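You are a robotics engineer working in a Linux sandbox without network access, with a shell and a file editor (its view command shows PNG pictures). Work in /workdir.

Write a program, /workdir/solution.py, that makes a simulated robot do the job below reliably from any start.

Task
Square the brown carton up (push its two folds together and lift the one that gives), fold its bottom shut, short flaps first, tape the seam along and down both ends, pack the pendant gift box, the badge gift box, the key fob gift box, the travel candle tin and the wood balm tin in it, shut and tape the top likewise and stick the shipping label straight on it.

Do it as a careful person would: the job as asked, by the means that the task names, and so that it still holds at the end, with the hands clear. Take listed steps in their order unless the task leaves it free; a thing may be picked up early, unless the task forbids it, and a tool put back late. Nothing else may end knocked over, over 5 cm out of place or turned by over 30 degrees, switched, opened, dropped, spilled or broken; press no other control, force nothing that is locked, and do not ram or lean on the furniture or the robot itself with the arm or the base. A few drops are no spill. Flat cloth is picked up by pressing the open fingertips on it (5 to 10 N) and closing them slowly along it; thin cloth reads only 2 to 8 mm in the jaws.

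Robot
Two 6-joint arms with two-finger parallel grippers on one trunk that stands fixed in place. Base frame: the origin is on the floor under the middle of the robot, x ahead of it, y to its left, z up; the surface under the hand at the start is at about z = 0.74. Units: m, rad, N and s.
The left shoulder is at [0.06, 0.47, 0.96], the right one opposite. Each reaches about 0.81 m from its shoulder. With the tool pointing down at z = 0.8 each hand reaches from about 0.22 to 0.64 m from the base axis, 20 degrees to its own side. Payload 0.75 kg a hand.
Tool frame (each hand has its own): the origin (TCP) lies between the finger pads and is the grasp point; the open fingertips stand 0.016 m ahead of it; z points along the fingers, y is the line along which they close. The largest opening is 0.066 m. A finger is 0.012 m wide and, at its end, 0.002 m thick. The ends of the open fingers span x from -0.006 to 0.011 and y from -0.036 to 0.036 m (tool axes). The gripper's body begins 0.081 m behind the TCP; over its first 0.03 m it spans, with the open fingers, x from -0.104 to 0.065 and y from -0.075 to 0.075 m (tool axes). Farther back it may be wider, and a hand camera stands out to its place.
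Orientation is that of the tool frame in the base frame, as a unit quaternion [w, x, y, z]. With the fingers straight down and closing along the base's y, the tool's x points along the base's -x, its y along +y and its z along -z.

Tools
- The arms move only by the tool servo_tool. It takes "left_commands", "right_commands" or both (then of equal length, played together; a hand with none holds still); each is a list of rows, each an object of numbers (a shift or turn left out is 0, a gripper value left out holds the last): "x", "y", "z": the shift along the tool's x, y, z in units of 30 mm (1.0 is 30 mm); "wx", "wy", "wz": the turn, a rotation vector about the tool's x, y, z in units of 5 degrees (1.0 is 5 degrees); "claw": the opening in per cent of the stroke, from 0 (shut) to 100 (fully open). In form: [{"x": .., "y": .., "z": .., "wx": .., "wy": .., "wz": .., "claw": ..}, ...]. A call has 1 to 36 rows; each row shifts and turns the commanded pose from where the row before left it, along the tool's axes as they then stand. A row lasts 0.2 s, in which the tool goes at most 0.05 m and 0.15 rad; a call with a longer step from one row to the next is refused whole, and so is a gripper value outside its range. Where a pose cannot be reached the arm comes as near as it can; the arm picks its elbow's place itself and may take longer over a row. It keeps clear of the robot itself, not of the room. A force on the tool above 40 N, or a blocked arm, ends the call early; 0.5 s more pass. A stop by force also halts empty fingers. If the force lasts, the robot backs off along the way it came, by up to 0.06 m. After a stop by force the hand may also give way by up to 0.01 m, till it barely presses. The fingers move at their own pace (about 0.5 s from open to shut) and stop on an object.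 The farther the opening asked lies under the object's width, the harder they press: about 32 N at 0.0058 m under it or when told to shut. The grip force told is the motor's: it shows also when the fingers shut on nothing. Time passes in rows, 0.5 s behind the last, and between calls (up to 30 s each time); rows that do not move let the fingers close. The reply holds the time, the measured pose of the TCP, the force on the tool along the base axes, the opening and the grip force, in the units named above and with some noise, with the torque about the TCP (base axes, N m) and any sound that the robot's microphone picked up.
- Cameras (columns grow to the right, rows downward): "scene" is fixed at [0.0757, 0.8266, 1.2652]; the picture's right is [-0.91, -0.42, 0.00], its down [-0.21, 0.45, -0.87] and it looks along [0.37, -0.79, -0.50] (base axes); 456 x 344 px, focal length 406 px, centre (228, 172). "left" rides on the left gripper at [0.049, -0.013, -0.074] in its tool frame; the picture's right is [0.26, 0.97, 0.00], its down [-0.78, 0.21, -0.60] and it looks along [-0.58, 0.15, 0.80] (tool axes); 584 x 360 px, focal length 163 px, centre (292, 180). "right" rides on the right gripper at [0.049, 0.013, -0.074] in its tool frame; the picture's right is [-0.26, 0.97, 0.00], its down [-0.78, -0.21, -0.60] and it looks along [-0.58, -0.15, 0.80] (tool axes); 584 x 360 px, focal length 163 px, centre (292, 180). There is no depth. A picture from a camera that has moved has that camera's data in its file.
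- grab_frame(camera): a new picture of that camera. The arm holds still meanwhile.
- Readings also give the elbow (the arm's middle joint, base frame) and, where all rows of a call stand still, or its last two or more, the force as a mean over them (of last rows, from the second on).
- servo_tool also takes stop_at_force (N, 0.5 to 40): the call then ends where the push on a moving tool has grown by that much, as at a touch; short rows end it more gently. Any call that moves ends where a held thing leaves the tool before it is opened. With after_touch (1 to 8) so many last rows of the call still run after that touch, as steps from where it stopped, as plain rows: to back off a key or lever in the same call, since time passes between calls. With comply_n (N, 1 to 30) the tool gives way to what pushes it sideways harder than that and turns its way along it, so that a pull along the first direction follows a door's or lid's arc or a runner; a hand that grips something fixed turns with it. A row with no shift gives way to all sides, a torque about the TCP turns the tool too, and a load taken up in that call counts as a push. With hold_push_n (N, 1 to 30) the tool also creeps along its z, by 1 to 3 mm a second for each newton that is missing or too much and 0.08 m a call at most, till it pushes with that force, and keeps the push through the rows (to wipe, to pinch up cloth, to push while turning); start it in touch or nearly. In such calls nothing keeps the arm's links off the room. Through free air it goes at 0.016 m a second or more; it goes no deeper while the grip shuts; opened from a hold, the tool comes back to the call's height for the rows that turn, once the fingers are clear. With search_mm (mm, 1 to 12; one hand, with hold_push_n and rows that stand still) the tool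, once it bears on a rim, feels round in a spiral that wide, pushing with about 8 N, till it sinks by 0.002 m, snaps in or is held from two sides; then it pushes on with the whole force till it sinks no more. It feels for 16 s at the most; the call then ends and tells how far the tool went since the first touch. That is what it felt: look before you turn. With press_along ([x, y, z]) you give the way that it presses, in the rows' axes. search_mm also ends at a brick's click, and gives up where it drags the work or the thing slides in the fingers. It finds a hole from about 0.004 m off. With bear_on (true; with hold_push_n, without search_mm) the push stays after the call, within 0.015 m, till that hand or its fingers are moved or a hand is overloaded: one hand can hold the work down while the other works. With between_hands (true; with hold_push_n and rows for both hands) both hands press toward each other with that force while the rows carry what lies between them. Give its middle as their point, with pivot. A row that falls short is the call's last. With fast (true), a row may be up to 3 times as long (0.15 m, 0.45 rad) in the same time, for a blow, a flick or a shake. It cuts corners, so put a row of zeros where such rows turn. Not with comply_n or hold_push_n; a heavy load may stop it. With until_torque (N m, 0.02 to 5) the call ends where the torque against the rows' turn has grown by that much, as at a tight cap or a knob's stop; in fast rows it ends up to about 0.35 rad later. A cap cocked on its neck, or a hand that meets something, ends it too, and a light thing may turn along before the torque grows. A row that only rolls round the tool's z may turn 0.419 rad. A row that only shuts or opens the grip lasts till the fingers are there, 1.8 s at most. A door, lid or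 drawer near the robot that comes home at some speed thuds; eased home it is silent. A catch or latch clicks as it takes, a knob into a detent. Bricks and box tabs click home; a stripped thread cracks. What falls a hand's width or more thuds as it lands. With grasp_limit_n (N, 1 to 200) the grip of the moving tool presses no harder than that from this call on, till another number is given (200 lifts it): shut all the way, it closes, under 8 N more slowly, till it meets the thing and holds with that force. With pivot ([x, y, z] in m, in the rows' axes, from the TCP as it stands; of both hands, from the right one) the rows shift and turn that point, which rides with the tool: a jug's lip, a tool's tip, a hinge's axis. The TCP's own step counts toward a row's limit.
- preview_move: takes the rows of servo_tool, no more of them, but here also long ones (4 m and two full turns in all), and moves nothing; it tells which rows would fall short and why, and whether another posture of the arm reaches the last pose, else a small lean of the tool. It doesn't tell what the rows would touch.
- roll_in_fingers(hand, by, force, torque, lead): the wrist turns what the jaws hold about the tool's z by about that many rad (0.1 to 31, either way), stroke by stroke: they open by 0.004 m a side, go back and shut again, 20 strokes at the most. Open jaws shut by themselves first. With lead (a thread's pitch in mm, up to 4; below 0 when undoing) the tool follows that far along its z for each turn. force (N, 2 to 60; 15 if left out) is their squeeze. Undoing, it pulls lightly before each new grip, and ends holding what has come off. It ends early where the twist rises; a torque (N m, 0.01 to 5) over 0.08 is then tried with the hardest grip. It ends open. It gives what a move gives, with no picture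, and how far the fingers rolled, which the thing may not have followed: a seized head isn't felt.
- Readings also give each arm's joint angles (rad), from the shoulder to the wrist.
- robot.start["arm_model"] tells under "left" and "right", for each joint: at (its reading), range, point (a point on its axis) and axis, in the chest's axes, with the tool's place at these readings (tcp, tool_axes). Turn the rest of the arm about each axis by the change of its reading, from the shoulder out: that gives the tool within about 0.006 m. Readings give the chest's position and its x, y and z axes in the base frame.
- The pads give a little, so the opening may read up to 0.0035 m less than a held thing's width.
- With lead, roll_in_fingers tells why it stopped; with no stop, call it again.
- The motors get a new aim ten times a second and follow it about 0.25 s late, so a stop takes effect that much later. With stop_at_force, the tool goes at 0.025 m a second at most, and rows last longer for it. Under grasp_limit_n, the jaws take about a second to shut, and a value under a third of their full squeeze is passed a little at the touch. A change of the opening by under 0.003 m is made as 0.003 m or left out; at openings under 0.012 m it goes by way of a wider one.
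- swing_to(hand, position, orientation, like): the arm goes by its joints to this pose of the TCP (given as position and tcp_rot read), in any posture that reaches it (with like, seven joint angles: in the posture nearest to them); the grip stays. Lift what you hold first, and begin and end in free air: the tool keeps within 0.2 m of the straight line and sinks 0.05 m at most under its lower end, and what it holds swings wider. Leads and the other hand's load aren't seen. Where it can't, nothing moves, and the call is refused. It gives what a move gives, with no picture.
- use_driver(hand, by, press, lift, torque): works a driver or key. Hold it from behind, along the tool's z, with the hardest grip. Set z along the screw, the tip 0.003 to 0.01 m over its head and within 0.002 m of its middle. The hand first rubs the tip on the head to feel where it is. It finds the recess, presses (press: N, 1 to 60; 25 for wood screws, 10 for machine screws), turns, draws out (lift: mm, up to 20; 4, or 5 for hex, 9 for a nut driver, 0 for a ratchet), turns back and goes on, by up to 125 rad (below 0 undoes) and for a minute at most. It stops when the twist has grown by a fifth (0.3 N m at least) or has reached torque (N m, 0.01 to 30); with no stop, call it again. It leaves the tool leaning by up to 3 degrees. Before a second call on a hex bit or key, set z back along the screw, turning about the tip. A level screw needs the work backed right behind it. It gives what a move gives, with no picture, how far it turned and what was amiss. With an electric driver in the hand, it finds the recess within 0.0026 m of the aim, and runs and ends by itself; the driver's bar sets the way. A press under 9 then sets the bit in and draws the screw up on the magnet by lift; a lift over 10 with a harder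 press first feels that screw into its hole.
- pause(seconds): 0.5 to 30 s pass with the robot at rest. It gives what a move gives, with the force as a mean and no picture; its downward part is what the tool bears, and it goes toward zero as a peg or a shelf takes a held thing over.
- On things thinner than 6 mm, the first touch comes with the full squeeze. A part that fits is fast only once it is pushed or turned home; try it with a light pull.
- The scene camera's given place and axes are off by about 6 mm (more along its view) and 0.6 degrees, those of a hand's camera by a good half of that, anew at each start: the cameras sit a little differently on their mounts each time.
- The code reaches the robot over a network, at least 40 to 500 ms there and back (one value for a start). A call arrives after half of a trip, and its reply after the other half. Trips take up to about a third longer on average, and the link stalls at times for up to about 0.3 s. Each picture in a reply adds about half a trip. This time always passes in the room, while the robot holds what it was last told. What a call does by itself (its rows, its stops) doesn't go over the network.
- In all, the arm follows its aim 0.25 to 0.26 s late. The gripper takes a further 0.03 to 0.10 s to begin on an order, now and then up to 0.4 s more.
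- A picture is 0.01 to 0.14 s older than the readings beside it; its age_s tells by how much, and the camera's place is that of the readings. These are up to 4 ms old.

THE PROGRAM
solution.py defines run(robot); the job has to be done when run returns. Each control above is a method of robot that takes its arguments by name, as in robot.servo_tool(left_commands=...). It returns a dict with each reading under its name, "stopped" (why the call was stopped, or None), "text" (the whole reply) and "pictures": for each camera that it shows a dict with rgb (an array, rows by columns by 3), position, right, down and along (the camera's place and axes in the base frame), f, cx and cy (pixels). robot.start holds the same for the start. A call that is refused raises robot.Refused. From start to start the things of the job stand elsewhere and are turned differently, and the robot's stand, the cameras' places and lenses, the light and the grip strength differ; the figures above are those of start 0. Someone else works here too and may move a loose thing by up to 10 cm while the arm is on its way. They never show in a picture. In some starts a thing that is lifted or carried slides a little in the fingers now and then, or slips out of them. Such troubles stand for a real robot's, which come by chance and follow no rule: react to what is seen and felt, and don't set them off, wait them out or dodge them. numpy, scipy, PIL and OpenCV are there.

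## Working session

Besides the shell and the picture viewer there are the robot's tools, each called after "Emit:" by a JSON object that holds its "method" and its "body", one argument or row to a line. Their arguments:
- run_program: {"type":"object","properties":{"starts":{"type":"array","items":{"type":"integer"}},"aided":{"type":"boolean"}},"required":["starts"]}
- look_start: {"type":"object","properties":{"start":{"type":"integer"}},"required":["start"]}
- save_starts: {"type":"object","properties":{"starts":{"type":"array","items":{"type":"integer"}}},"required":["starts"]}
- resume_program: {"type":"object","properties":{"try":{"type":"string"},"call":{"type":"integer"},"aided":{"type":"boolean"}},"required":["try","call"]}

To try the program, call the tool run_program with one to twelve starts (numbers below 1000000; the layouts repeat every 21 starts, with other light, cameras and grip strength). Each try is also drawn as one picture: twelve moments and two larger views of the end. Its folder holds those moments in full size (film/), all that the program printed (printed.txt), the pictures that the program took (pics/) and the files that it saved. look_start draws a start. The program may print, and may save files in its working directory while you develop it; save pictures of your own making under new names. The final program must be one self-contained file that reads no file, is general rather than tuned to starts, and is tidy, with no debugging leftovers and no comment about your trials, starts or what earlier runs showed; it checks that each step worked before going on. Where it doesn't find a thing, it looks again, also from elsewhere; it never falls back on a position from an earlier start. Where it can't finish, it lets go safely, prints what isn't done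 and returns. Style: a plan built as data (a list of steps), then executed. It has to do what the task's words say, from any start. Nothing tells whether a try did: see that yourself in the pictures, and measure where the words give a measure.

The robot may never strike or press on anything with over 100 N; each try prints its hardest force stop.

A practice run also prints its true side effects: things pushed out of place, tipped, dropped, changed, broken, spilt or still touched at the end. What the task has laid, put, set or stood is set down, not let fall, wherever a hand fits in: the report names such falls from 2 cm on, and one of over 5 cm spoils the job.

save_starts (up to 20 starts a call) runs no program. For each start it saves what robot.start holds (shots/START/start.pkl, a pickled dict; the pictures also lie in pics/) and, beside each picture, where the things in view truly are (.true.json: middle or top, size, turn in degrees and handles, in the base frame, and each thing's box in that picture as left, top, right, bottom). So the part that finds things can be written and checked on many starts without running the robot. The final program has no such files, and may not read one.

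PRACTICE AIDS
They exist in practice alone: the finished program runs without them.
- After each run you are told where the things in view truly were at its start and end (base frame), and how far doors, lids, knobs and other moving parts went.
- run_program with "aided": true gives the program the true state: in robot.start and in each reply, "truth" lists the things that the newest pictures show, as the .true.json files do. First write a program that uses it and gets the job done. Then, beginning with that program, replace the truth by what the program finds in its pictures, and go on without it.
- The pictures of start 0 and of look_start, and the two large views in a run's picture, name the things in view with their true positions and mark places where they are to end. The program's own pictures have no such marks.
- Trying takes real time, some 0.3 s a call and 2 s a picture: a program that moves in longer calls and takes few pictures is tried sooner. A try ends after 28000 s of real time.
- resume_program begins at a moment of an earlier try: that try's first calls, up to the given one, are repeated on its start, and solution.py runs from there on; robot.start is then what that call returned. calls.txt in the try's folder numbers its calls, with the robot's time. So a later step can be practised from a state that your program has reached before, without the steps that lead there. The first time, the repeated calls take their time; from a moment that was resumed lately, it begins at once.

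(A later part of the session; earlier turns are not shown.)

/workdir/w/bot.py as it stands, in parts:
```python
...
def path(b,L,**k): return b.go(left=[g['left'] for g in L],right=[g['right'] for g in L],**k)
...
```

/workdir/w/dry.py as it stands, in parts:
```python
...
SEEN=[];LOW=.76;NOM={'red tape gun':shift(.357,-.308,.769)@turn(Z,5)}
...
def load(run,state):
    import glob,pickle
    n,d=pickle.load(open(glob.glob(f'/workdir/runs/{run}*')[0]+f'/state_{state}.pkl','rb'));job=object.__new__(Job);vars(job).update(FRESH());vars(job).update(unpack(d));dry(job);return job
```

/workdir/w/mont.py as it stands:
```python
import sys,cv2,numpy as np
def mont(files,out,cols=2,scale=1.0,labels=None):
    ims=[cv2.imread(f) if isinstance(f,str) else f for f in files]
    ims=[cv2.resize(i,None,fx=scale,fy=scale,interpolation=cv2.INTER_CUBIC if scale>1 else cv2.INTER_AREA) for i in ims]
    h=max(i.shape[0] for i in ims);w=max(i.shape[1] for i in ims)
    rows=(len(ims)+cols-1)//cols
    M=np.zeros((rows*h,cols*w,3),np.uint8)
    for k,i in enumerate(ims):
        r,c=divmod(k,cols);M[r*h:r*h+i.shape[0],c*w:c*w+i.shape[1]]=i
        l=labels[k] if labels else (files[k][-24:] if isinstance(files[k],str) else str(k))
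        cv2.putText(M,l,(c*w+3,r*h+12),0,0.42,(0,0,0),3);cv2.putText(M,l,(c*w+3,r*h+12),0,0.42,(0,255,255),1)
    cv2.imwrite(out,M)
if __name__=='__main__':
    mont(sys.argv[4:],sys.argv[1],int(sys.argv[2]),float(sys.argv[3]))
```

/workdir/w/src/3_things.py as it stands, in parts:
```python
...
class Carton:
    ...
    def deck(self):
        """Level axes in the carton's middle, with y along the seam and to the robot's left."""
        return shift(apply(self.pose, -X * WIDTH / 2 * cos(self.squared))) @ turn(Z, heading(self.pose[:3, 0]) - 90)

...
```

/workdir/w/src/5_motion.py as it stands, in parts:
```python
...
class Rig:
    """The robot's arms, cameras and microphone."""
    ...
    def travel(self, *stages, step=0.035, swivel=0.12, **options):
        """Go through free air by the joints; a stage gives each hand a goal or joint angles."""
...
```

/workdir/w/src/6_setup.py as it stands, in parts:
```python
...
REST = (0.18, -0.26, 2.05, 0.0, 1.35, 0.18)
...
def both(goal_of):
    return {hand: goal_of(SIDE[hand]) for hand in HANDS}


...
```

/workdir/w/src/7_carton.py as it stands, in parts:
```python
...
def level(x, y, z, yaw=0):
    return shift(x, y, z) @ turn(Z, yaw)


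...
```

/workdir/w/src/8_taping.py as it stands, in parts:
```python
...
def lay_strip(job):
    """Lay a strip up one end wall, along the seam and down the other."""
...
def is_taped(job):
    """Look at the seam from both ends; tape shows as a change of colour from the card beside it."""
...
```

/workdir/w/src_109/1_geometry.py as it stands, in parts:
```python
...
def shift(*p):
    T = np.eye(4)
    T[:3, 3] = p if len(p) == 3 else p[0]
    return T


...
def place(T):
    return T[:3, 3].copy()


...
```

```bash
cd /workdir; cat w/src/8_taping.py; cat w/src/5_motion.py
```

```text
# ---------------------------------------------------------------- taping

GRIP = shift(0.05, 0, -0.005) @ axes(X, -Y, -Z) @ turn(Y, 35)
REARING = vec(0.348, -0.315, TABLE)
GUN_HULL = np.vstack([drum(*ROLLER[:2], ROLLER_RADIUS, (-0.029, 0.025))[0], TAPE_ROLL.corners,
                      block((0.06, 0.2), (-0.02, 0.03), (-0.029,))])


def gun_goal(job, gun, push=0 * Z):
    """The right hand's goal that puts the gun at this pose.

    A gun that has cocked in the jaws is left so, and only its roller is brought to its place.
    """
    cocked = turn_about(ROLLER, Z, -np.degrees(np.arcsin(job.gun_in_tool[1, 0])))
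    return Goal(gun @ cocked @ inv(job.gun_in_tool), np.array(push, float), apply(job.gun_in_tool, ROLLER))


def reared(lying, t, lift=0):
    """The gun on its way from lying flat (t = 0) to standing on its roller (t = 1).

    It is drawn back meanwhile, so that the hand clears the carton, and swings to the right of the
    forearm's line, so that the wrist does not pass through straight.
    """
    lying = shift(min(1, 4 * t) * np.minimum(REARING - place(lying), 0) * (X + Y)) @ lying
    swing = np.clip(heading(place(lying) - SHOULDER["right"]) - 33 - heading(lying[:3, 0]), -50, -10)
    gun = lying @ turn_about(HUB, Z, swing * t) @ turn_about(ROLLER, Y, 45 * t) @ turn_about(ROLLER, X, 55 * t ** 3)
    return shift(0, 0, TABLE + lift - apply(gun, GUN_HULL)[:, 2].min()) @ gun


def see_gun(job):
    """Bring the gun's pose in the hand up to date; tells whether it could be made out."""
    rig = job.rig
    if rig.gap("right") < EMPTY:
        raise Trouble("the tape gun has slipped from the hand")
    view, tool, found = rig.look("right"), rig.tool("right"), []
    for cock in (0, -7, 7, -14, 14):
        guess = job.gun_in_tool @ turn_about(place(GRIP), Z, cock)
        result = fit_world([view], [HANDLE_AND_HUB], lambda x: tool @ nudge(x) @ guess,
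                           (0.003, 0.002, 0.003, 0.02, 0.08, 0.08), reaches=(40, 30, 20, 12, 6, 4, 4))
        found.append((result.share * result.hits, nudge(result.x) @ guess))
        if cock == 0 and result.share > 0.6:
            break
    score, pose = best_of(found)
    if score > 20:
        job.gun_in_tool = pose
    return score > 20


def take_gun(job):
    """Grip the handle and rear the gun up on its roller, since it would twist out if lifted flat."""
    rig, arm = job.rig, job.rig.arms["right"]
    lying = approach(job, "right", GUN, lambda pose: Goal(shift(0.09 * Z) @ pose @ GRIP))
    if job.gun_home is None:
        job.gun_home = lying
    rig.move({"right": Goal(shift(0.03 * Z) @ lying @ GRIP)}, claw=62)
    rig.settle("right")
    rig.move({"right": Goal(lying @ GRIP)}, step=0.01)
    rig.settle("right")
    rig.grip("right", 0)
    job.gun_in_tool = inv(rig.tool("right")) @ lying
    if not (0.015 < rig.gap("right") < 0.026 and see_gun(job)):
        raise Trouble("the hand has missed the tape gun")
    job.put_back["right"] = put_gun_back
    arm.weight, arm.weight_at = GUN_WEIGHT / 2, apply(job.gun_in_tool, GUN_BALANCE)
    rig.move(*[{"right": gun_goal(job, reared(lying, t, 0.002 * t))} for t in np.linspace(0.1, 1, 10)], swivel=0.05)
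    arm.weight = GUN_WEIGHT
    rig.move({"right": gun_goal(job, reared(lying, 1, 0.05))})
    see_gun(job)


def put_gun_back(job):
    rig, arm, lying = job.rig, job.rig.arms["right"], job.gun_home
    see_gun(job)
    rig.move({"right": gun_goal(job, reared(lying, 1, 0.05))}, step=0.025)
    see_gun(job)
    rig.move({"right": gun_goal(job, reared(lying, 1, 0.002))}, step=0.012)
    arm.weight = GUN_WEIGHT / 2
    rig.move(*[{"right": gun_goal(job, reared(lying, t, 0.002 * t))} for t in np.linspace(0.9, 0.1, 9)], swivel=0.05)
    see_gun(job)
    rig.move({"right": gun_goal(job, lying)}, swivel=0.05)
    arm.weight, job.gun_home = 0, None
    job.put_back.clear()
    rig.grip("right", 70)
    rig.nudge(right=vec(-0.01, 0, 0.09))


@dataclass(frozen=True)
class Spot:
    """A point of the tape's way, in the carton's level frame, and how far the gun leans ahead there.

    `facing` is 0 on the first end wall, 90 on top and 180 on the last.
    """
    along_seam: float
    height: float
    facing: float
    lean: float

    def point(self):
        return vec(0, self.along_seam, self.height)

    def normal(self):
        return vec(0, -cos(self.facing), sin(self.facing))


WAITING = Spot(-END - 0.06, TOP + 0.02, 90, 0)
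FIRST_WALL = [Spot(-END, TOP - depth, 0, lean) for depth, lean in ((0.044, -52), (0.026, -54), (0.008, -55))]
FIRST_EDGE = [Spot(-END, TOP, facing, lean) for facing, lean in ((0, -54), (30, -36), (60, -18), (90, 0))]
SEAM = [Spot(s, TOP, 90, max(0, 100 * s)) for s in np.linspace(-0.1, 0.1, 11)]
LAST_EDGE = [Spot(END, TOP, facing, lean) for facing, lean in ((90, 10), (120, 27), (150, 44), (180, 60))]
LAST_WALL = [Spot(END, TOP - depth, 180, 60) for depth in (0.007, 0.026, 0.044)]


def rolling(job, spot, force=0, clear=0):
    """The stage with the roller pressed on a spot, or held clear of it."""
    deck, roller = job.carton.deck(), spot.point() + spot.normal() * (ROLLER_RADIUS + 0.001 + clear)
    gun = deck @ shift(roller) @ turn(X, -spot.lean) @ axes(-Z, -Y, -X) @ shift(-ROLLER)
    return {"right": gun_goal(job, gun, along(deck, -force * spot.normal()))}


def dab(job, spot):
    """Press the roller on a spot of a wall, ever harder, till the tape is heard to run.

    Each time the gun gives in the jaws, it is lifted off and sighted anew.
    """
    rig, forces = job.rig, [1, 2, 3, 3, 4, 4, 5, 5, 7, 9, 11]
    while forces:
        rig.move(rolling(job, spot, clear=0.008), step=0.01, swivel=0.06)
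        see_gun(job)
        rig.move(rolling(job, spot, clear=0.008))
        rig.settle("right")
        rig.heard("rip")
        gap, aim = rig.gap("right"), spot
        while forces and rig.gap("right") < gap + 0.0006:
            rig.move(rolling(job, aim, forces.pop(0)), step=0.004)
            if rig.heard("rip"):
                forces.clear()
            else:
                too_high = aim.height + rig.miss("right")[2] - spot.height
                aim = replace(aim, height=aim.height - 0.6 * too_high)
        rig.move(rolling(job, aim), rolling(job, aim, clear=0.008), step=0.008)


def stroke(job, spots):
    """Roll the tape on along the top, at the height where the roller feels it."""
    rig = job.rig
    for inward in (0, 0.007, 0.014):
        first = replace(spots[0], along_seam=spots[0].along_seam + inward)
        rig.move(rolling(job, first, clear=0.008), step=0.015)
        see_gun(job)
        rig.move(rolling(job, first, clear=0.008))
        rig.settle("right")
        rig.move(rolling(job, first), rolling(job, first, 6), step=0.004)
        slid_off_the_edge = norm(rig.miss("right")[:2]) > 0.01
        if not slid_off_the_edge:
            break
        rig.move(rolling(job, spots[0], clear=0.015), step=0.008)
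    felt = np.clip(rig.miss("right")[2], -0.01, 0)
    rig.move(*[rolling(job, spot, 6, felt) for spot in [first] + spots[1:]], step=0.007)
    rig.move(rolling(job, spots[-1]), rolling(job, spots[-1], clear=0.008), step=0.008)


def hold_seam(job):
    """Press both long flaps down, one with each finger of the left hand."""
    rig, deck = job.rig, job.carton.deck()

    def holding(height, force=0):
        way = pointing(vec(0, -sin(36), -cos(36)), Y)
        return {"left": tip(vec(0, 0.07, TOP + height), way, -Z * force).moved(deck)}

    rig.travel(holding(0.1), claw=90)
    rig.move(holding(0.06))
    rig.settle("left")
    rig.move(holding(0.04, 4), holding(0.002, 12), holding(0.002, 22), step=0.008)
    if abs(rig.miss("left")[2]) > 0.012:
        raise Trouble("the long flaps do not lie flat")


def hold_flap(job):
    """Move the left hand out of the gun's way, to press on the far flap alone."""
    rig, deck = job.rig, job.carton.deck()

    def holding(height, force=0):
        way = pointing(tilted(DOWN, 50, 48)[:3, 2], -X)
        return {"left": tip(vec(0.058, 0.02, TOP + height), way, -Z * force).moved(deck)}

    rig.nudge(left=along(deck, vec(0, 0, 0.001)))
    rig.nudge(left=along(deck, vec(0.01, 0.03, 0.05)))
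    rig.travel(holding(0.05), claw=0)
    rig.move(holding(0.002), holding(0.002, 18), step=0.012)


def cut(job):
    """Tip the gun back, so that the tape lies over the blade, and draw it away till the tape parts."""
    rig, spot = job.rig, Spot(END, TOP - 0.05, 180, 35)
    rig.heard("snap")
    rig.move(rolling(job, spot, clear=0.025), step=0.01, swivel=0.05)
    for height in (0.05, 0.08, 0.11):
        rig.move(rolling(job, replace(spot, height=TOP + height), clear=0.025), step=0.015)
        if rig.heard("snap"):
            return


def leave_carton(job):
    """Take the gun up, over the carton and back to its place."""
    rig = job.rig
    roller = apply(inv(job.carton.deck()) @ rig.goal("right").pose @ job.gun_in_tool, ROLLER)
    if roller[2] < TOP + 0.04:
        rig.nudge(right=Z * (TOP + 0.04 - roller[2]))
    over_the_top = [rolling(job, SEAM[5], clear=0.04)] if roller[1] > 0 else []
    rig.move(*over_the_top, rolling(job, WAITING), step=0.025)
    job.put_back["right"] = put_gun_back
    put_gun_back(job)


def lay_strip(job):
    """Lay a strip up one end wall, along the seam and down the other."""
    rig = job.rig
    locate(job, GUN, ["right"])
    hold_seam(job)
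    take_gun(job)
    rig.move(rolling(job, WAITING), step=0.025)
    job.put_back["right"] = leave_carton
    rig.move(rolling(job, FIRST_WALL[0], clear=0.025), step=0.025)
    for spot in FIRST_WALL:
        dab(job, spot)
    rig.move(*[rolling(job, spot, clear=0.01) for spot in FIRST_EDGE], swivel=0.035)
    stroke(job, SEAM[:6])
    hold_flap(job)
    stroke(job, SEAM[4:] + [replace(SEAM[-1], along_seam=0.103)])
    rig.move(*[rolling(job, spot, clear=0.01) for spot in LAST_EDGE], swivel=0.06)
    for spot in LAST_WALL:
        dab(job, spot)
    cut(job)
    job.carton = job.carton.folded(LONG, 90)
    rig.nudge(left=Z * 0.001)
    rig.nudge(left=vec(0, 0.1, 0.06))
    rig.travel({"left": REST})
    leave_carton(job)
    rig.travel({"right": REST}, claw=100)


def is_taped(job):
    """Look at the seam from both ends; tape shows as a change of colour from the card beside it."""
    watch(job)
    views = track(job, HANDS, [job.carton.folded(LONG, angle) for angle in (90, 49)], flaps=(5, 0))
    if job.carton.long_flaps().min() < 80:
        return False
    rig, deck = job.rig, job.carton.deck()
    rig.travel({"left": tip(vec(0, 0.16, 0.1), pointing(vec(0, -0.4, -1), -Z)).moved(deck),
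                "right": tip(vec(0, -0.17, 0.1), pointing(vec(0.5, 0.5, -1), -Z)).moved(deck)})
    views += [rig.look(hand) for hand in HANDS]
    watch(job)

    def taped(spot, view):
        point = spot.point() - Z * 0.006 * (spot.facing != 90)
        if along(deck, spot.normal()) @ unit(place(view.pose) - apply(deck, point)) < 0.15:
            return False
        pixels = view.pixel(view.local(apply(deck, point + block((-0.045, -0.012, 0.012, 0.045), (0,), (0,)))))[None]
        colours = np.array([sample(image, pixels)[0] for image in (view.u, view.v, np.log(view.bright))])
        change = norm(colours[:, 1:3].mean(1) - colours[:, ::3].mean(1))
        return change > 0.15 and colours[2].min() > -1.2

    return all([any([taped(spot, view) for view in views]) for spot in FIRST_WALL + SEAM + LAST_WALL])


def tape(job):
    if job.carton.long_flaps().min() > 80 and is_taped(job):
        return
    lay_strip(job)
    if not is_taped(job):
        raise Trouble("the tape does not stick all the way")

# ---------------------------------------------------------------- motion

STIFFNESS = vec(75, 250, 220, 75, 150, 13)            # N m / rad
FRICTION = vec(1.8, 13.0, 8.0, 4.0, 4.0, 3.8) / 1000  # rad that a joint trails its command
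SAG = vec(0, 0.045, 0.016, 0.113, 0.13, 0)            # rad / m of the hand's lever
TIP = vec(0.003, 0, 0.016)
FINGER = 0.033
EMPTY = 0.012                                         # jaws closer than this hold no load


@dataclass
class Goal:
    """A true pose of the tool, and the force that it is to push with at a point of the tool."""
    pose: np.ndarray
    push: np.ndarray = field(default_factory=lambda: np.zeros(3))
    at: np.ndarray = field(default_factory=TIP.copy)

    def moved(self, T):
        return replace(self, pose=T @ self.pose, push=along(T, self.push))

    def toward(self, other, t):
        pose = blend(self.pose @ shift(other.at), other.pose @ shift(other.at), t) @ shift(-other.at)
        return Goal(pose, (1 - t) * self.push + t * other.push, other.at)


def tip(point, way, push=0 * Z, at=TIP):
    """The goal that brings the fingertips (or the tool's point `at`) to a point."""
    return Goal(shift(point) @ attitude(way) @ shift(-at), np.array(push, float), at)


def steps(A, B, step, swivel):
    """How many steps of at most this length (m) and turn (rad) lead from one pose to another."""
    return int(max(np.divide(apart(A, B), (step, swivel)))) + 1


class Arm:
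    """Turns true joint angles into commands that allow for offsets, friction, sag and loads."""

    def __init__(self, hand, read):
        self.hand = hand
        self.offset = np.zeros(6)
        self.weight, self.weight_at = 0, np.zeros(3)
        self.anchor(read)

    def anchor(self, q):
        self.q = self.strained = q
        self.goal = Goal(forward(self.hand, q))
        self.sent = forward(self.hand, q - self.offset)
        self.slack, self.trim = np.zeros(6), np.zeros(6)

    def solve(self, pose, near=None):
        q = inverse(self.hand, pose, self.q if near is None else near)
        read = q - self.offset
        if apart(forward(self.hand, q), pose)[0] > 0.004 or (read < JOINT_LOW).any() or (read > JOINT_HIGH).any():
            raise Trouble(f"the {self.hand} arm cannot reach {place(pose).round(2)}")
        return q

    def command(self, q, goal):
        load = torques(self.hand, q, goal.at, goal.push) + torques(self.hand, q, self.weight_at, Z * self.weight)
        strained = q + self.trim + load / STIFFNESS
        self.slack = np.clip(self.slack + (strained - self.strained) / 0.0015, -1, 1)
        self.q, self.goal, self.strained = q, goal, strained
        lift = SAG * torques(self.hand, q, -Z * 0.12, Z)
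        return forward(self.hand, strained - self.offset + self.slack * FRICTION + lift)

    def row(self, pose):
        step, self.sent = inv(self.sent) @ pose, pose
        values = np.r_[place(step) / 0.03, np.degrees(rotvec(step)) / 5]
        return dict(zip(("x", "y", "z", "wx", "wy", "wz"), values.tolist()))


class Rig:
    """The robot's arms, cameras and microphone."""

    def __init__(self, robot):
        self.robot, self.reading, self.sounds = robot, robot.start, []
        self.calibration = Calibration()
        self.arms = {hand: Arm(hand, self.read(hand)) for hand in HANDS}
        self.whites = {name: View(picture).white for name, picture in robot.start["pictures"].items()}

    def call(self, tool, **arguments):
        reply = getattr(self.robot, tool)(**arguments)
        self.sounds += [line for line in reply["text"].splitlines() if line.startswith("heard")]
        if "left_position" in reply:
            self.reading = reply
        return reply

    def heard(self, sound):
        """Whether this sound has come since it was last asked."""
        heard, self.sounds = any(sound in line for line in self.sounds), []
        return heard

    def read(self, hand):
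        return np.delete(self.reading[hand + "_joint angles"], 2)

    def joints(self, hand):
        return self.read(hand) + self.arms[hand].offset

    def tool(self, hand):
        return forward(hand, self.joints(hand))

    def goal(self, hand):
        return self.arms[hand].goal

    def gap(self, hand):
        return self.reading[hand + "_finger_gap"]

    def adopt(self, calibration):
        self.calibration = calibration
        for hand, arm in self.arms.items():
            change, arm.offset = calibration.offset[hand] - arm.offset, calibration.offset[hand]
            arm.q, arm.strained = arm.q + change, arm.strained + change
            arm.goal = Goal(forward(hand, arm.q))

    def look(self, camera):
        view = View(self.call("grab_frame", camera=camera)["pictures"][camera], self.whites[camera])
        view.camera = camera
        if camera in HANDS:
            view.joints = self.read(camera)
            view.in_tool = inv(forward(camera, view.joints)) @ view.told
        view.pose = self.calibration.pose(view)
        return view

    def send(self, tracks, claw, **options):
        """Send tracks as rows; returns why the robot stopped, if it did."""
        poses = {hand: [self.arms[hand].command(*step) for step in track] for hand, track in tracks.items()}
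        rows = {hand: [] for hand in tracks}
        for step in zip(*poses.values()):
            ends = {hand: (self.arms[hand].sent, pose) for hand, pose in zip(poses, step)}
            parts = max(steps(*pair, 0.045, 0.14) for pair in ends.values())
            for hand, pair in ends.items():
                rows[hand] += [self.arms[hand].row(blend(*pair, (k + 1) / parts)) for k in range(parts)]
        for hand, opening in claw.items():
            if opening is not None:
                rows[hand][0]["claw"] = float(opening)
        for first in range(0, max(map(len, rows.values())), 36):
            commands = {hand + "_commands": rows[hand][first:first + 36] for hand in rows}
            reply = self.call("servo_tool", **commands, **options)
            if reply["stopped"] or "out of reach" in reply["text"]:
                return reply["stopped"] or "a pose is out of reach"

    def play(self, tracks, claw=None, **options):
        """Play, for each hand, a list of (joint angles, goal); the lists are equally long.

        Joint friction alone can read as a force stop, so a move is taken up again while it gets on.
        """
        claw = claw if isinstance(claw, dict) else dict.fromkeys(tracks, claw)
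        idle, stalls = {hand: (arm.q, arm.goal) for hand, arm in self.arms.items()}, 0
        while why := self.send(tracks, claw, **options):
            for hand in HANDS:
                self.swing(hand, self.joints(hand))
            distances = sum(norm([q - self.joints(hand) for q, _ in track], axis=1) for hand, track in tracks.items())
            stalls += distances.argmin() < 2
            if stalls > 3 or any(arm.weight and self.gap(hand) < EMPTY for hand, arm in self.arms.items()):
                raise Blocked(why)
            tracks = {hand: tracks.get(hand, [idle[hand]] * len(distances))[distances.argmin():] for hand in HANDS}

    def move(self, *stages, step=0.02, swivel=0.08, **options):
        """Go in straight lines through stages, each of them a goal for one hand or both."""
        tracks = {hand: [(self.arms[hand].q, self.goal(hand))] for hand in stages[0]}
        for stage in stages:
            n = max(steps(tracks[hand][-1][1].pose, stage[hand].pose, step, swivel) for hand in tracks)
            for hand, track in tracks.items():
                q, start = track[-1]
                for k in range(n):
                    goal = start.toward(stage[hand], (k + 1) / n)
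                    track.append((self.arms[hand].solve(goal.pose, q), goal))
        self.play({hand: track[1:] for hand, track in tracks.items()}, **options)

    def travel(self, *stages, step=0.035, swivel=0.12, **options):
        """Go through free air by the joints; a stage gives each hand a goal or joint angles."""
        tracks = {hand: [self.arms[hand].q] for hand in stages[0]}
        for stage in stages:
            ends, n = {}, 1
            for hand, track in tracks.items():
                end = stage[hand]
                ends[hand] = self.arms[hand].solve(end.pose, track[-1]) if isinstance(end, Goal) else np.array(end)
                poses = [forward(hand, q) for q in np.linspace(track[-1], ends[hand], 11)]
                n = max(n, *[steps(*pair, step / 10, swivel / 10) for pair in zip(poses, poses[1:])])
            for hand, track in tracks.items():
                track += list(np.linspace(track[-1], ends[hand], n + 1)[1:])
        for hand in tracks:
            self.arms[hand].trim = np.zeros(6)
        self.play({h: [(q, Goal(forward(h, q))) for q in track[1:]] for h, track in tracks.items()}, **options)

    def swing(self, hand, q):
        """A joint move by the robot itself: it can flip the wrist, and it sets the command anew."""
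        arm = self.arms[hand]
        arm.anchor(q)
        arm.sent = arm.command(q, arm.goal)
        for _ in range(2):
            why = self.call("swing_to", hand=hand, position=place(arm.sent).tolist(),
                            orientation=np.roll(Rotation.from_matrix(arm.sent[:3, :3]).as_quat(), 1).tolist(),
                            like=np.insert(q - arm.offset, 2, 0).tolist())["stopped"]
            if not why:
                return
        arm.anchor(self.joints(hand))
        raise Blocked(why)

    def hold(self, *hands, **options):
        self.play({hand: [(self.arms[hand].q, self.goal(hand))] for hand in hands}, **options)

    def grip(self, hand, opening, limit=200):
        self.hold(hand, claw=opening, grasp_limit_n=limit)

    def miss(self, hand):
        """How far the point that the goal is about lies from where it should."""
        goal = self.goal(hand)
        return apply(self.tool(hand), goal.at) - apply(goal.pose, goal.at)

    def settle(self, *hands, within=0.0012):
        """Take out what friction has left, in free air."""
        for _ in range(3):
            astray = [hand for hand in hands if norm(self.miss(hand)) > within]
            if not astray:
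                return
            for hand in astray:
                self.arms[hand].trim += 0.7 * (self.arms[hand].q - self.joints(hand))
            self.hold(*astray)

    def nudge(self, step=0.02, claw=None, **shifts):
        """Shift hands from their goals, and end their push."""
        self.move({h: Goal(shift(d) @ self.goal(h).pose) for h, d in shifts.items()}, step=step, claw=claw)
```

```bash
cd /workdir; cat w/lib.py | head -60; cat w/mk.py; ls w; cat /tmp/u.py
```

```text
import glob,pickle,time,sys,os
for f in sorted(glob.glob('/workdir/w/src/*.py')): exec(compile(open(f).read(),f,'exec'))
np.set_printoptions(suppress=True,linewidth=200,precision=2)
sys.path.insert(0,'/workdir/w')
from mont import mont
def j6(q): return np.array([q[i] for i in(0,1,3,4,5,6)])
def mkview(pic,cam,white,joints=None):
    v=View(pic,white);v.camera=cam
    if cam!='scene': v.joints=inverse(cam,v.told@inv(MOUNT[cam]),joints) if 0 else joints;v.in_tool=inv(forward(cam,joints))@v.told
    return v
def overlay(v,shape,C,edge=None,scale=1):
    im=cv2.resize(v.rgb[...,::-1],None,fx=scale,fy=scale,interpolation=cv2.INTER_CUBIC)
    P=shape.points(C)
    for p in v.pixel(P[P[:,2]>.015]): cv2.circle(im,tuple(np.clip((p+.5)*scale,-9,9999).astype(int).tolist()),0,(255,0,0))
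    if edge is not None:
        for p in edge: cv2.circle(im,tuple(((p+.5)*scale).astype(int).tolist()),1,(0,255,0))
    return im
BODY=np.vstack([block((-.002,.008),(-.035,.035),(.016,)),block((-.02,.02),(-.078,.078),(-.071,-.096)),block((.04,.062),(-.03,.03),(-.071,-.091)),block((-.115,0),(-.02,.02),(-.094,-.139)),block((-.03,.03),(-.03,.03),(-.2,))])
def loadviews(run):
    out=[]
    for d in pickle.load(open(rd(run)+'/views.pkl','rb')):
        P=d['pose'];v=View(dict(rgb=d['rgb'],position=P[:3,3],right=P[:3,0],down=P[:3,1],along=P[:3,2],f=d['focal'],cx=d['centre'][0]+.5,cy=d['centre'][1]+.5),d['white'])
        v.camera=d['camera'];v.n=d['n'];v.truth={t['name']:t for t in d['truth']};v.tool=d['tool'];v.gap=d['gap'];out.append(v)
    return out
def rectify(v,T,xs,ys,res=.0005,grid=.02,gamma=.8):
    us=np.arange(*xs,res);ws=np.arange(ys[1],ys[0],-res);U,W=np.meshgrid(us,ws)
    uv=v.pixel(v.local(apply(T,np.dstack([U,W,0*U])))).astype(np.float32)
    im=cv2.remap((255*(v.rgb[...,::-1]/255.)**gamma).astype(np.uint8),uv[...,0],uv[...,1],cv2.INTER_CUBIC)
    for u in np.arange(np.ceil(xs[0]/grid)*grid,xs[1]-res,grid):
        i=int((u-xs[0])/res);im[::5,i]=(255,0,0);cv2.putText(im,'%d'%round(u*1000),(i-12,25),0,.35,(0,0,0),1)
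    for w in np.arange(np.ceil(ys[0]/grid)*grid,ys[1],grid):
        i=min(int((ys[1]-w)/res),len(ws)-1);im[i,::5]=(255,0,0);cv2.putText(im,'%d'%round(w*1000),(0,i),0,.35,(0,0,0),1)
    return im
def rd(run):
    p=f'/workdir/runs/{run}'.rstrip('/')
    return p if os.path.isdir(p) else glob.glob(p+'*')[0]
"""mk.py LAST [run state first] < extra"""
import sys,glob,zlib,base64,pickle,os
src=''.join(open(f).read() for f in sorted(glob.glob('/workdir/w/src/*.py')))
if sys.argv[1]=='final': open('/workdir/solution.py','w').write(src);sys.exit()
for a,b in [('print(f"Could not {name}: {why}.")','; failed(job, why)'),('packed = thing.shows(rig.look(hand), foot @ shift(0, 0, thing.height))','; item(job, thing, hand)'),
    ('on_top = inv(job.carton.deck()) @ see_label(job, job.carton.deck() @ berth)','; lab(job, "right")')]:
    assert a in src,a
    src=src.replace(a,a+b)
src=src.replace('    if best[0] < 0.58:','    print(" m%.2f"%best[0],end="")\n    if best[0] < 0.58:')
last=int(sys.argv[1]);state='';first=0
if len(sys.argv)>2:
    d=f'/workdir/runs/{sys.argv[2]}';b=open(f'{d}/state_{sys.argv[3]}.pkl','rb').read();state=base64.b64encode(zlib.compress(b)).decode()
    first=int(sys.argv[4] if len(sys.argv)>4 else sys.argv[3]) if (len(sys.argv)>4 or sys.argv[3].isdigit()) else 99;print('resume',os.path.basename(d),'call',pickle.loads(b)[0])
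extra='' if sys.stdin.isatty() else sys.stdin.read()
s=src+open('/workdir/w/dev.py').read()+f'STATE={state!r};FIRST={first};LAST={last}\n'+extra
compile(s,'s','exec');open('/workdir/solution.py','w').write(s)
a.png
a1.png
a2.png
b.png
base.py
bot.py
c.png
c1.py
c2.py
c3.py
c4.py
c5.py
c6.py
c7.py
c8.py
c9.py
camfit.pkl
dabs.py
dev.py
dry.py
ends.py
final_112.py
g.py
gunseq.py
lg.py
lib.py
mc.py
mk.py
mk.sh
mont.py
off.py
r.py
rect.py
rep.py
s1.py
s2.py
s3.py
seq.py
sq.py
src
src_109
stiff.py
t1.py
t2.py
t3.py
t4.py
td.py
truth.py
v.py
vis.py
import ast,re,collections,builtins
s=open('/workdir/solution.py').read();t=ast.parse(s)
names=collections.Counter(re.findall(r'[A-Za-z_]\w*',s))
defs=[]
for n in ast.walk(t):
    if isinstance(n,(ast.FunctionDef,ast.ClassDef)): defs.append(n.name)
for n in t.body:
    if isinstance(n,ast.Assign):
        for x in n.targets:
            defs+= [y.id for y in ast.walk(x) if isinstance(y,ast.Name)]
    if isinstance(n,(ast.Import,ast.ImportFrom)): defs+=[a.asname or a.name for a in n.names]
print('unused',[d for d in defs if names[d]<2])

for f in ast.walk(t):
    if isinstance(f,ast.FunctionDef):
        st={y.id for y in ast.walk(f) if isinstance(y,ast.Name) and isinstance(y.ctx,ast.Store)}|{a.arg for y in ast.walk(f) if isinstance(y,ast.arguments) for a in y.args}
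        ld={y.id for y in ast.walk(f) if isinstance(y,ast.Name) and isinstance(y.ctx,ast.Load)}
        u=st-ld-{'_','self'}
        if u: print(f.name,'unused locals',u)
allst={y.id for y in ast.walk(t) if isinstance(y,ast.Name) and isinstance(y.ctx,ast.Store)}|{a.arg for y in ast.walk(t) if isinstance(y,ast.arguments) for a in y.args+[z for z in (y.vararg,y.kwarg) if z]}|set(defs)|set(dir(builtins))
print('undefined',{y.id for y in ast.walk(t) if isinstance(y,ast.Name)}-allst)
```

```bash
cd /workdir; cat w/src/6_setup.py
```

```text
# ---------------------------------------------------------------- setting the carton up

REST = (0.18, -0.26, 2.05, 0.0, 1.35, 0.18)
SURVEY = [(0.64, 0.0, 2.15, 0.9, 0.55, -0.2), (0.99, 0.45, 1.38, -0.3, 1.1, -2.0), (0.4, 0.5, 1.44, 0.75, 1.45, -0.4),
          (0.46, 0.6, 1.3, 0.84, 1.16, 1.65), (1.15, 0.5, 1.26, -0.37, 1.12, 1.2), (0.9, 0.45, 1.45, 0.05, 0.6, 1.2)]
LOOKOUTS = [REST, (0.3, 0.15, 1.4, 0.0, 1.5, 0.3), (0.7, 0.1, 1.5, 0.0, 1.45, -0.6), (-0.3, 0.0, 1.7, 0.0, 1.4, 0.6)]
FLAT_PLACE = shift(0.405, 0.02, TABLE) @ turn(Z, -4)


class Job:
    """What is known about the work so far."""

    def __init__(self, robot):
        self.rig = Rig(robot)
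        self.carton = None
        self.places = {}
        self.gun_home = self.gun_in_tool = None
        self.put_back = {}


def both(goal_of):
    return {hand: goal_of(SIDE[hand]) for hand in HANDS}


def leaning(side, tilt):
    """The tool pointing down, with its wrist leant out to this side."""
    return turn(X, -side * tilt) @ DOWN


def tilted(way, azimuth, tilt):
    """The attitude nearest to `way` whose wrist is leant from upright toward this azimuth."""
    z = -vec(sin(tilt) * cos(azimuth), sin(tilt) * sin(azimuth), cos(tilt))
    axis = np.cross(way[:3, 2], z)
    return spin(axis / max(norm(axis), 1e-9) * np.arctan2(norm(axis), way[:3, 2] @ z)) @ attitude(way)


def homeward(hand, pose, tilt):
    return tilted(pose, heading(SHOULDER[hand] - place(pose)), tilt)


def survey(job):
    rig = job.rig
    for hand in reversed(HANDS):
        rig.swing(hand, vec(*REST))
    for attempt in range(3):
        views = [rig.look("scene")]
        for hand in HANDS:
            for q in SURVEY:
                rig.travel({hand: q}, claw=100)
                views.append(rig.look(hand))
            rig.travel({hand: REST})
        try:
            calibration, job.carton = calibrate(views)
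            rig.adopt(calibration)
            return search(job, THINGS)
        except Trouble:
            if attempt == 2:
                raise


def watch(job, y=None):
    """Bring both hands to where their cameras see the carton from above and from both sides."""
    y = place(job.carton.pose)[1] if y is None else y
    job.rig.travel(both(lambda s: tip(vec(0.35, 0.6 * y + s * 0.21, 1.03), leaning(s, 20))), claw=100)


def match_carton(views, carton, squared, flaps):
    up = carton.upper_end()

    def guess(x):
        angles = {(up, wall): carton.flaps.get((up, wall), 0) + x[4 + wall] for wall in range(4)}
        return Carton(slide(carton.pose, x), carton.squared + x[3], {**carton.flaps, **angles})

    spread = np.r_[0.03, 0.03, 8, squared, flaps, flaps] + 1e-6
    result = fit([Sighting(v, CARTON, lambda x, v=v: v.local(guess(x).corners())) for v in views], spread)
    return result.share * (result.hits > 60), guess(result.x)


def track(job, cameras=HANDS + ("scene",), guesses=None, squared=0, flaps=(0, 0)):
    """Bring the carton's place on the table up to date; returns the pictures that were taken for it.

    `squared` and `flaps` tell how unsure the angles of its walls and of its upper long and short flaps are.
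    """
    views, guesses = [job.rig.look(camera) for camera in cameras], guesses or [job.carton]
    best = (0, None)
    for (x, y), guess in product(sorted(product(np.linspace(-0.1, 0.1, 5), repeat=2), key=norm)[:21], guesses):
        found = match_carton(views, replace(guess, pose=shift(x, y, 0) @ guess.pose), squared, flaps)
        best = best_of([best, found])
        if best[0] > 0.75 and guess is guesses[-1]:
            break
    if best[0] < 0.58:
        raise Trouble("the carton does not look as it should")
    job.carton = best[1]
    return views


def search(job, things, hands=HANDS):
    """Look from one place after another, till it is known where each of these things lies."""
    rig = job.rig
    for lookout, hand in product(LOOKOUTS, hands):
        missing = [thing for thing in things if job.places.get(thing.name) is None]
        if missing:
            rig.travel({hand: lookout}, claw=100)
            view = rig.look(hand)
            rig.travel({hand: REST})
            job.places.update({thing.name: thing.find(view) for thing in missing})
    for thing in things:
        if job.places[thing.name] is None:
            raise Trouble(f"the {thing.name} is not to be found")


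def locate(job, thing, hands=HANDS):
    search(job, [thing], hands)
    return job.places[thing.name]


def approach(job, hand, thing, above):
    """Bring the hand to above(pose) of a thing that may have been moved; returns its pose."""
    for _ in range(6):
        pose = locate(job, thing, [hand])
        job.rig.travel({hand: above(pose)}, claw=100)
        found = job.places[thing.name] = thing.find(job.rig.look(hand), pose)
        if found is not None and apart(found, pose)[0] < 0.012:
            return found
    raise Trouble(f"the {thing.name} is not where it is expected")


def drag(job, start, end, reach, height, force):
    """Press a fingertip of each hand on the carton, and drag it from one level frame to another."""
    rig = job.rig

    def fingers(frame, lift, force=0):
        tips = {hand: frame @ shift(0, SIDE[hand] * reach, height + lift) @ DOWN for hand in HANDS}
        return {hand: tip(place(pose), homeward(hand, pose, 28), -Z * force) for hand, pose in tips.items()}

    rig.travel(fingers(start, 0.05), claw=0)
    rig.move(fingers(start, 0.015), fingers(start, 0), fingers(start, 0, force), step=0.008)
    rig.move(*[fingers(blend(start, end, t), 0, force) for t in np.linspace(0.1, 1, 10)], step=0.01, swivel=0.04)
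    rig.move(fingers(end, 0), fingers(end, 0.04), step=0.015)
    job.carton = replace(job.carton, pose=end @ inv(start) @ job.carton.pose)


def straighten(job):
    """Bring the flat carton to the middle of the free room."""
    for _ in range(4):
        job.rig.travel(both(lambda s: tip(vec(0.38, 0.03 + s * 0.15, 0.93), leaning(s, 20))), claw=0)
        track(job, squared=3)
        on_table = job.carton.pose @ FLAT_MIDDLE @ inv(LYING)
        distance, angle = apart(on_table, FLAT_PLACE)
        if distance < 0.015 and angle < 0.1 or job.carton.squared > 15:
            return
        drag(job, on_table, FLAT_PLACE, 0.11, 0.009, 5)
    raise Trouble("the flat carton does not follow the fingers")


PAD = vec(TIP[0], -FINGER, TIP[2])
# The walls' angle, the squeeze, how hard the left hand presses down, the left and the right tool's
# tilt, how far the carton has been taken to the right, and how far it is tipped up on the left.
OPENING = [(8, 17, 8), (11, 17, 8), (15, 17, 8), (20, 15, 8), (25, 11, 8), (30, 8, 8), (40, 4, 6)]
RAISING = [(50, 3, 3, 32, 22), (56, 3, 0, 32, 24), (60, 3, 0, 32, 25, 0, 2), (64, 3, 0, 32, 26, 0.05, 2),
           (68, 3, 0, 36, 28, 0.11, 2)]
CREASING = [(80, 3, 0, 44, 35, 0.11, 4), (92, 3, 0, 50, 42, 0.11, 10), (105, 3, 0, 56, 48, 0.11, 16),
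            (120, 3, 0, 62, 54, 0.11, 21), (137, 4, 0, 68, 58, 0.11, 25)]
EASING = [(120, 3, 0, 62, 54, 0.11, 21), (105, 2, 0, 56, 48, 0.11, 14), (95, 1, 0, 48, 42, 0.11, 6),
          (88, 0, 0, 44, 38, 0.11, 1)]


def at_folds(carton, angle, squeeze=0, press=0, left_tilt=32, right_tilt=20, drift=0, tipped=0,
             bite=-0.001, play=0, lift=0):
    """The stage with the left fingertips at the left fold, and a right fingertip `bite` up the right fold."""
    frame = carton.pose @ shift(-LENGTH / 2, -WIDTH / 2 - 0.003, 0) @ inv(LYING)
    T = shift(0, -drift, lift) @ turn(X, tipped)
    left = apply(T, vec(0, LENGTH + 0.001 + play, 0))
    right = apply(T, vec(0, -WIDTH * cos(angle) - play, WIDTH * sin(angle) + bite))
    inward = unit(left - right)
    return {"left": tip(left, leaning(1, left_tilt), -squeeze * inward - Z * press).moved(frame),
            "right": tip(right, leaning(-1, right_tilt), squeeze * inward, PAD).moved(frame)}


def push_folds(job, height):
    """Push the flat carton's folds together, with the right fingertip this high over the table as it feels it.

    Pushed lower, the carton is as stiff as a plate; pushed higher, it slips under the finger.
    """
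    rig, hands = job.rig, partial(at_folds, job.carton)

    def off_the_fold(bite, force=0):
        return {"right": replace(hands(2, bite=bite, play=0.012)["right"], push=-Z * force)}

    rig.move({**hands(2, 0, 4, play=0.012), **off_the_fold(-WIDTH * sin(2), 4)}, step=0.004)
    table = apply(rig.tool("right"), PAD)[2]
    bite = table - TABLE + height - 0.008
    for _ in range(6):
        rig.move(off_the_fold(bite), step=0.004)
        rig.settle("right", within=0.001)
        rig.move(hands(2, 0, 4, bite=bite, play=0.002), hands(2, 5, 6, bite=bite), step=0.004)
        too_high = apply(rig.tool("right"), PAD)[2] - table - height
        if abs(too_high) < 0.0012:
            break
        bite -= 0.5 * too_high
        rig.move(hands(2, 0, 4, bite=bite, play=0.002), step=0.004)
    for squeeze in (9, 13, 17):
        rig.move(hands(5, squeeze, 6, bite=bite), step=0.004)


def open_walls(job):
    """Push the folds together and lift the right one, till the walls stand half open."""
    rig, height = job.rig, 0.0076
    for _ in range(4):
        straighten(job)
        hands, start = partial(at_folds, job.carton), max(job.carton.squared, 2)
        rig.travel(hands(start, play=0.012, lift=0.1), claw={"left": 0, "right": 100})
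        rig.move(hands(start, play=0.012, lift=0.012))
        rig.settle(*HANDS)
        if start < 6:
            push_folds(job, height)
        else:
            rig.move(hands(start, 0, 4, play=0.012), hands(start, 5, 6), step=0.004)
        for stage in OPENING:
            if stage[0] > start:
                rig.move(hands(*stage), step=0.007)
        too_wide = rig.miss("left")[1] - rig.miss("right")[1] - 0.004
        if abs(too_wide) < 0.007:
            return
        height += 0.001 * np.sign(too_wide)
        rig.move(*[hands(angle, 3, 4) for angle in (30, 20, 10, 2)],
                 hands(2, play=0.012), hands(2, play=0.012, lift=0.1), step=0.008)
    raise Trouble("the walls do not open")


def square_up(job):
    """Push the walls well past square, since they spring back, and let them return gently."""
    rig = job.rig
    open_walls(job)
    for stages in (RAISING, CREASING, EASING):
        rig.move(*[at_folds(job.carton, *stage) for stage in stages], step=0.007, swivel=0.05)
    rig.nudge(right=vec(0, -0.006, 0.015), step=0.003)
    rig.nudge(left=vec(0, 0.015, 0), right=vec(0, -0.02, 0.02), step=0.008)
    rig.nudge(left=vec(0, 0.03, 0.13), right=vec(0, -0.02, 0.05))
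    pose = shift(-0.11 * Y) @ job.carton.pose
    watch(job, place(pose)[1])
    track(job, guesses=[Carton(pose, angle) for angle in (86, 70, 50)], squared=8)
    if job.carton.squared < 65:
        raise Trouble("the walls have sprung back")
```

```bash
cd /workdir; cat w/dry.py | head -80
```

```text
"""dry run of solution.py's plan on an ideal robot: checks reach, clearance"""
import sys,io,contextlib
sys.path.insert(0,'/workdir');sys.path.insert(0,'/workdir/w')
import solution as S,numpy as np
from solution import *
BODY=np.vstack([block((-.002,.008),(-.002,.002),(.016,)),block((-.02,.02),(-.078,.078),(-.071,-.096)),block((.04,.062),(-.03,.03),(-.071,-.091)),block((-.115,0),(-.02,.02),(-.094,-.139)),block((-.03,.03),(-.03,.03),(-.2,))])
SEEN=[];LOW=.76;NOM={'red tape gun':shift(.357,-.308,.769)@turn(Z,5)}
def TRY(f,*a):
    try: f(*a)
    except AttributeError: pass
import itertools
from scipy.spatial import cKDTree
SG=np.array(list(itertools.product((1,-1),repeat=6)))
def phantom(h,q):
    T,p,l=chain(h,q);return norm(np.linalg.solve(np.c_[np.cross(l,place(T)-p),l],(SG*FRICTION*STIFFNESS).T)[:3],axis=0).max()
import json,glob
LAY={}
for n_ in range(5):
    T_={t['name']:t for f in glob.glob(f'/workdir/shots/{n_}/pics/*.true.json') for t in json.load(open(f))['things']}
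    L_={k:(shift(vec(*t['centre']))@turn(Z,t['yaw']),vec(*t['size'])/2) for k,t in T_.items() if 'carton' not in k and 'feeder' not in k}
    L_['feeder']=(L_['shipping label'][0]@shift(0,.026,-.038),vec(.06,.059,.0375))
    G_=shift(.407 if n_==2 else .357,-.308,.769)@turn(Z,5);L_['gun']=(G_@shift(.006,0,0),vec(.064,.016,.016))
    for a_ in(0,30,60): L_[f'gun roll{a_}']=(G_@shift(.129,.026,0)@turn(Z,a_),vec(.046,.046,.029))
    L_['gun head']=(G_@shift(.2,-.012,0),vec(.047,.034,.029));LAY[n_]=L_
def dense(xs,ys,zs): return block(*[np.linspace(a,b,2+int(abs(b-a)/.012)) for a,b in(xs,ys,zs)])
DENSE=np.vstack([dense((-.02,.02),(-.078,.078),(-.071,-.096)),dense((.04,.062),(-.03,.03),(-.071,-.091)),dense((-.115,0),(-.02,.02),(-.094,-.139)),dense((-.03,.03),(-.03,.03),(-.096,-.2))])
def fingers(g): return np.vstack([block((-.002-.012*t,.008+.012*t),(s*g/2,s*(g/2+.002+.022*min(1,2*t))),(.016-.087*t,)) for s in(1,-1) for t in np.linspace(0,1,8)])
import os
CLAW={'left':.066,'right':.066};SKIP=set(os.environ.get('SKIP','').split());ONLY=[int(c) for c in os.environ.get('ONLY','01234')]
def boardgap(job,h,Q):
    P=np.vstack([apply(forward(h,q),DENSE) for q in Q]);m=1
    for B in job.carton.boards():
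        E=np.array([B[4]-B[0],B[2]-B[0],B[1]-B[0]]);L=norm(E,axis=1);d=abs((P-B.mean(0))@(E/L[:,None]).T)-L/2;m=min(m,(norm(np.maximum(d,0),axis=1)+np.minimum(d.max(1),0)).min())
    return m
def near(h,Q):
    P=np.vstack([apply(forward(h,q),np.vstack([DENSE,fingers(CLAW[h])])) for q in Q]);P=P[P[:,2]<.83];o={}
    for n in ONLY:
        for k,(T,half) in LAY[n].items():
            if len(P) and not any(s in k for s in SKIP):
                d=abs(apply(inv(T),P))-half;d=(norm(np.maximum(d,0),axis=1)+np.minimum(d.max(1),0)).min()
                if d<min(float(os.environ.get("NEAR",.008)),o.get(k[:5],(1,))[0]): o[k[:5]]=(d,n)
    return ' '.join(f'{k}@{n}:{d*1e3:.0f}' for k,(d,n) in o.items())
def dry(job,verbose=True):
    rig=job.rig;rig.robot=type('R',(),dict(n=0,seen=[],log=[],Refused=KeyError,T={}))()
    def play(self,tracks,claw=None,**o):
        out=[]
        for h,t in tracks.items():
            for q,g in t: self.arms[h].command(q,g)
            Q=np.array([q for q,g in t]);B=np.vstack([apply(forward(h,q),BODY[4:]) for q in Q]);r=max(norm(apply(forward(h,q),-Z*.2)-SHOULDER[h]) for q in Q)
            ph=max(phantom(h,q) for q in Q);m=min((Q-JOINT_LOW).min(),(JOINT_HIGH-Q).min());slab=B[B[:,0]<.165]
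            w=[t_ for t_,c in((f'reach {r:.3f} phantom {ph:.0f}',ph>31),(f'margin {m:.2f}',m<.15),(f'q5 {abs(Q[:,4]).min():.2f}',abs(Q[:,4]).min()<.2),(f'low {B[:,2].min():.3f}',B[:,2].min()<LOW),('slab %.3f'%slab[:,2].min() if len(slab) else '',len(slab)>0 and slab[:,2].min()<.87),(f'far {B[:,0].max():.2f}',B[:,0].max()>.66 and abs(B[B[:,0]>.66][:,1]).min()<.22)) if c]
            c=claw.get(h) if isinstance(claw,dict) else claw
            if c is not None: CLAW[h]=c*.00066
            nr=near(h,Q);w+=[nr] if nr else []
            if os.environ.get('BOARD') and boardgap(job,h,Q)<.016: w.append('board %.0f'%(boardgap(job,h,Q)*1e3))
            if w: out.append(f"{h} {len(t)} rows to {place(t[-1][1].pose)*1e3} q {Q[-1].round(2).tolist()} "+' '.join(w))
            self.reading=dict(self.reading);self.reading[h+'_grip_force']=20;self.reading[h+'_joint angles']=np.insert(Q[-1]-self.arms[h].offset,2,0)
        n=max(len(t) for t in tracks.values());PT=lambda h,k:apply(forward(h,tracks[h][k][0] if h in tracks else self.arms[h].q),np.vstack([DENSE,fingers(CLAW[h])]))
        d=min(cKDTree(PT('left',k)).query(PT('right',k))[0].min() for k in range(n))
        if d<.04: out.append(f'hands {d:.3f}')
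        L=[f.lineno for f in __import__('traceback').extract_stack() if f.filename.endswith('solution.py')][:-1]
        if out and (L not in SEEN or os.environ.get('BOARD') or os.environ.get('ALL')): SEEN.append(L);print('  line',L,*out)
    def swing(self,h,q): self.arms[h].anchor(q)
    Rig.play=play;Rig.swing=swing;Rig.look=lambda s,c:None;Rig.call=lambda *a,**k:None
    NOM.update({k:T for k,(T,h) in LAY[ONLY[-1]].items() if k.endswith(('box','tin','label'))});job.places.update(NOM);S.fit_world=lambda *a,**k:Fit(np.zeros(len(a[3])),0,99,1);S.holds=lambda *a:True;Thing.match=lambda s,v,p,*a:(1,p)
    S.approach=lambda job,hand,th,above: (job.rig.travel({hand:above(NOM[th.name])}),job.places.update({th.name:NOM[th.name]}),NOM[th.name])[2];Rig.gap=lambda s,h:.02
    Thing.shows=lambda *a:True;S.lab=S.item=S.st=S.truth=S.gun=S.see_gun=S.checkpoint=lambda *a,**k:None;S.is_taped0=S.is_taped;S.is_taped=lambda job:(TRY(S.is_taped0,job),True)[1];S.track=lambda job,*a,guesses=None,**k:(setattr(job,"carton",(guesses or [job.carton])[0]),[])[1]
def load(run,state):
    import glob,pickle
    n,d=pickle.load(open(glob.glob(f'/workdir/runs/{run}*')[0]+f'/state_{state}.pkl','rb'));job=object.__new__(Job);vars(job).update(FRESH());vars(job).update(unpack(d));dry(job);return job
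```

```bash
cd /workdir; cat > /tmp/off.py <<'E'
import sys,io,contextlib
sys.path.insert(0,'/workdir/w')
from dry import *
import dry as D
for st in (5,17):
  for dx in (-0.04,-0.03,-0.02,0,0.02,0.03,0.04):
    job=load('115_start129',st)
    z=place(job.carton.deck())[2]
    to=level(0.41,-0.085,z,47)@shift(dx,0,0)
    job.carton=replace(job.carton,pose=to@inv(job.carton.deck())@job.carton.pose)
    D.SEEN.clear()
    b=io.StringIO()
    try:
        with contextlib.redirect_stdout(b):
            job.rig.travel(both(lambda s:REST))
            Rig.heard=lambda s,x:True
            lay_strip(job); S.is_taped(job)
        r='ok'
    except Trouble as e: r=str(e)
    import re
    flags=re.findall(r'(?:reach|margin|hands|low|slab|far|gun ?\w*@\d:|[a-z ]{5}@\d:)\s?-?[\d.]+',b.getvalue())
    print(st,dx,r,flags)
E
timeout 550 python3 /tmp/off.py </dev/null 2>&1 | cut -c1-600
```

```text
5 -0.04 the hand has missed the tape gun ['gun@2:0', 'gun r@0:6', 'gun@2:0', 'gun r@0:6', 'gun@0:-15', 'gun r@0:6']
5 -0.03 the hand has missed the tape gun ['gun@2:0', 'gun r@0:6', 'gun@2:0', 'gun r@0:6', 'gun@0:-15', 'gun r@0:6']
5 -0.02 the hand has missed the tape gun ['gun@2:0', 'gun r@0:6', 'gun@2:0', 'gun r@0:6', 'gun@0:-15', 'gun r@0:6']
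5 0 the hand has missed the tape gun ['gun@2:0', 'gun r@0:6', 'gun@2:0', 'gun r@0:6', 'gun@0:-15', 'gun r@0:6']
5 0.02 the hand has missed the tape gun ['gun@2:0', 'gun r@0:6', 'gun@2:0', 'gun r@0:6', 'gun@0:-15', 'gun r@0:6']
5 0.03 the hand has missed the tape gun ['gun@2:0', 'gun r@0:6', 'gun@2:0', 'gun r@0:6', 'gun@0:-15', 'gun r@0:6']
5 0.04 the hand has missed the tape gun ['gun@2:0', 'gun r@0:6', 'gun@2:0', 'gun r@0:6', 'gun@0:-15', 'gun r@0:6']
17 -0.04 the hand has missed the tape gun ['gun@2:0', 'gun r@0:6', 'gun@2:0', 'gun r@0:6', 'gun@0:-15', 'gun r@0:6']
17 -0.03 the hand has missed the tape gun ['gun@2:0', 'gun r@0:6', 'gun@2:0', 'gun r@0:6', 'gun@0:-15', 'gun r@0:6']
17 -0.02 the hand has missed the tape gun ['gun@2:0', 'gun r@0:6', 'gun@2:0', 'gun r@0:6', 'gun@0:-15', 'gun r@0:6']
17 0 the hand has missed the tape gun ['gun@2:0', 'gun r@0:6', 'gun@2:0', 'gun r@0:6', 'gun@0:-15', 'gun r@0:6']
17 0.02 the hand has missed the tape gun ['gun@2:0', 'gun r@0:6', 'gun@2:0', 'gun r@0:6', 'gun@0:-15', 'gun r@0:6']
17 0.03 the hand has missed the tape gun ['gun@2:0', 'gun r@0:6', 'gun@2:0', 'gun r@0:6', 'gun@0:-15', 'gun r@0:6']
17 0.04 the hand has missed the tape gun ['gun@2:0', 'gun r@0:6', 'gun@2:0', 'gun r@0:6', 'gun@0:-15', 'gun r@0:6']
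```

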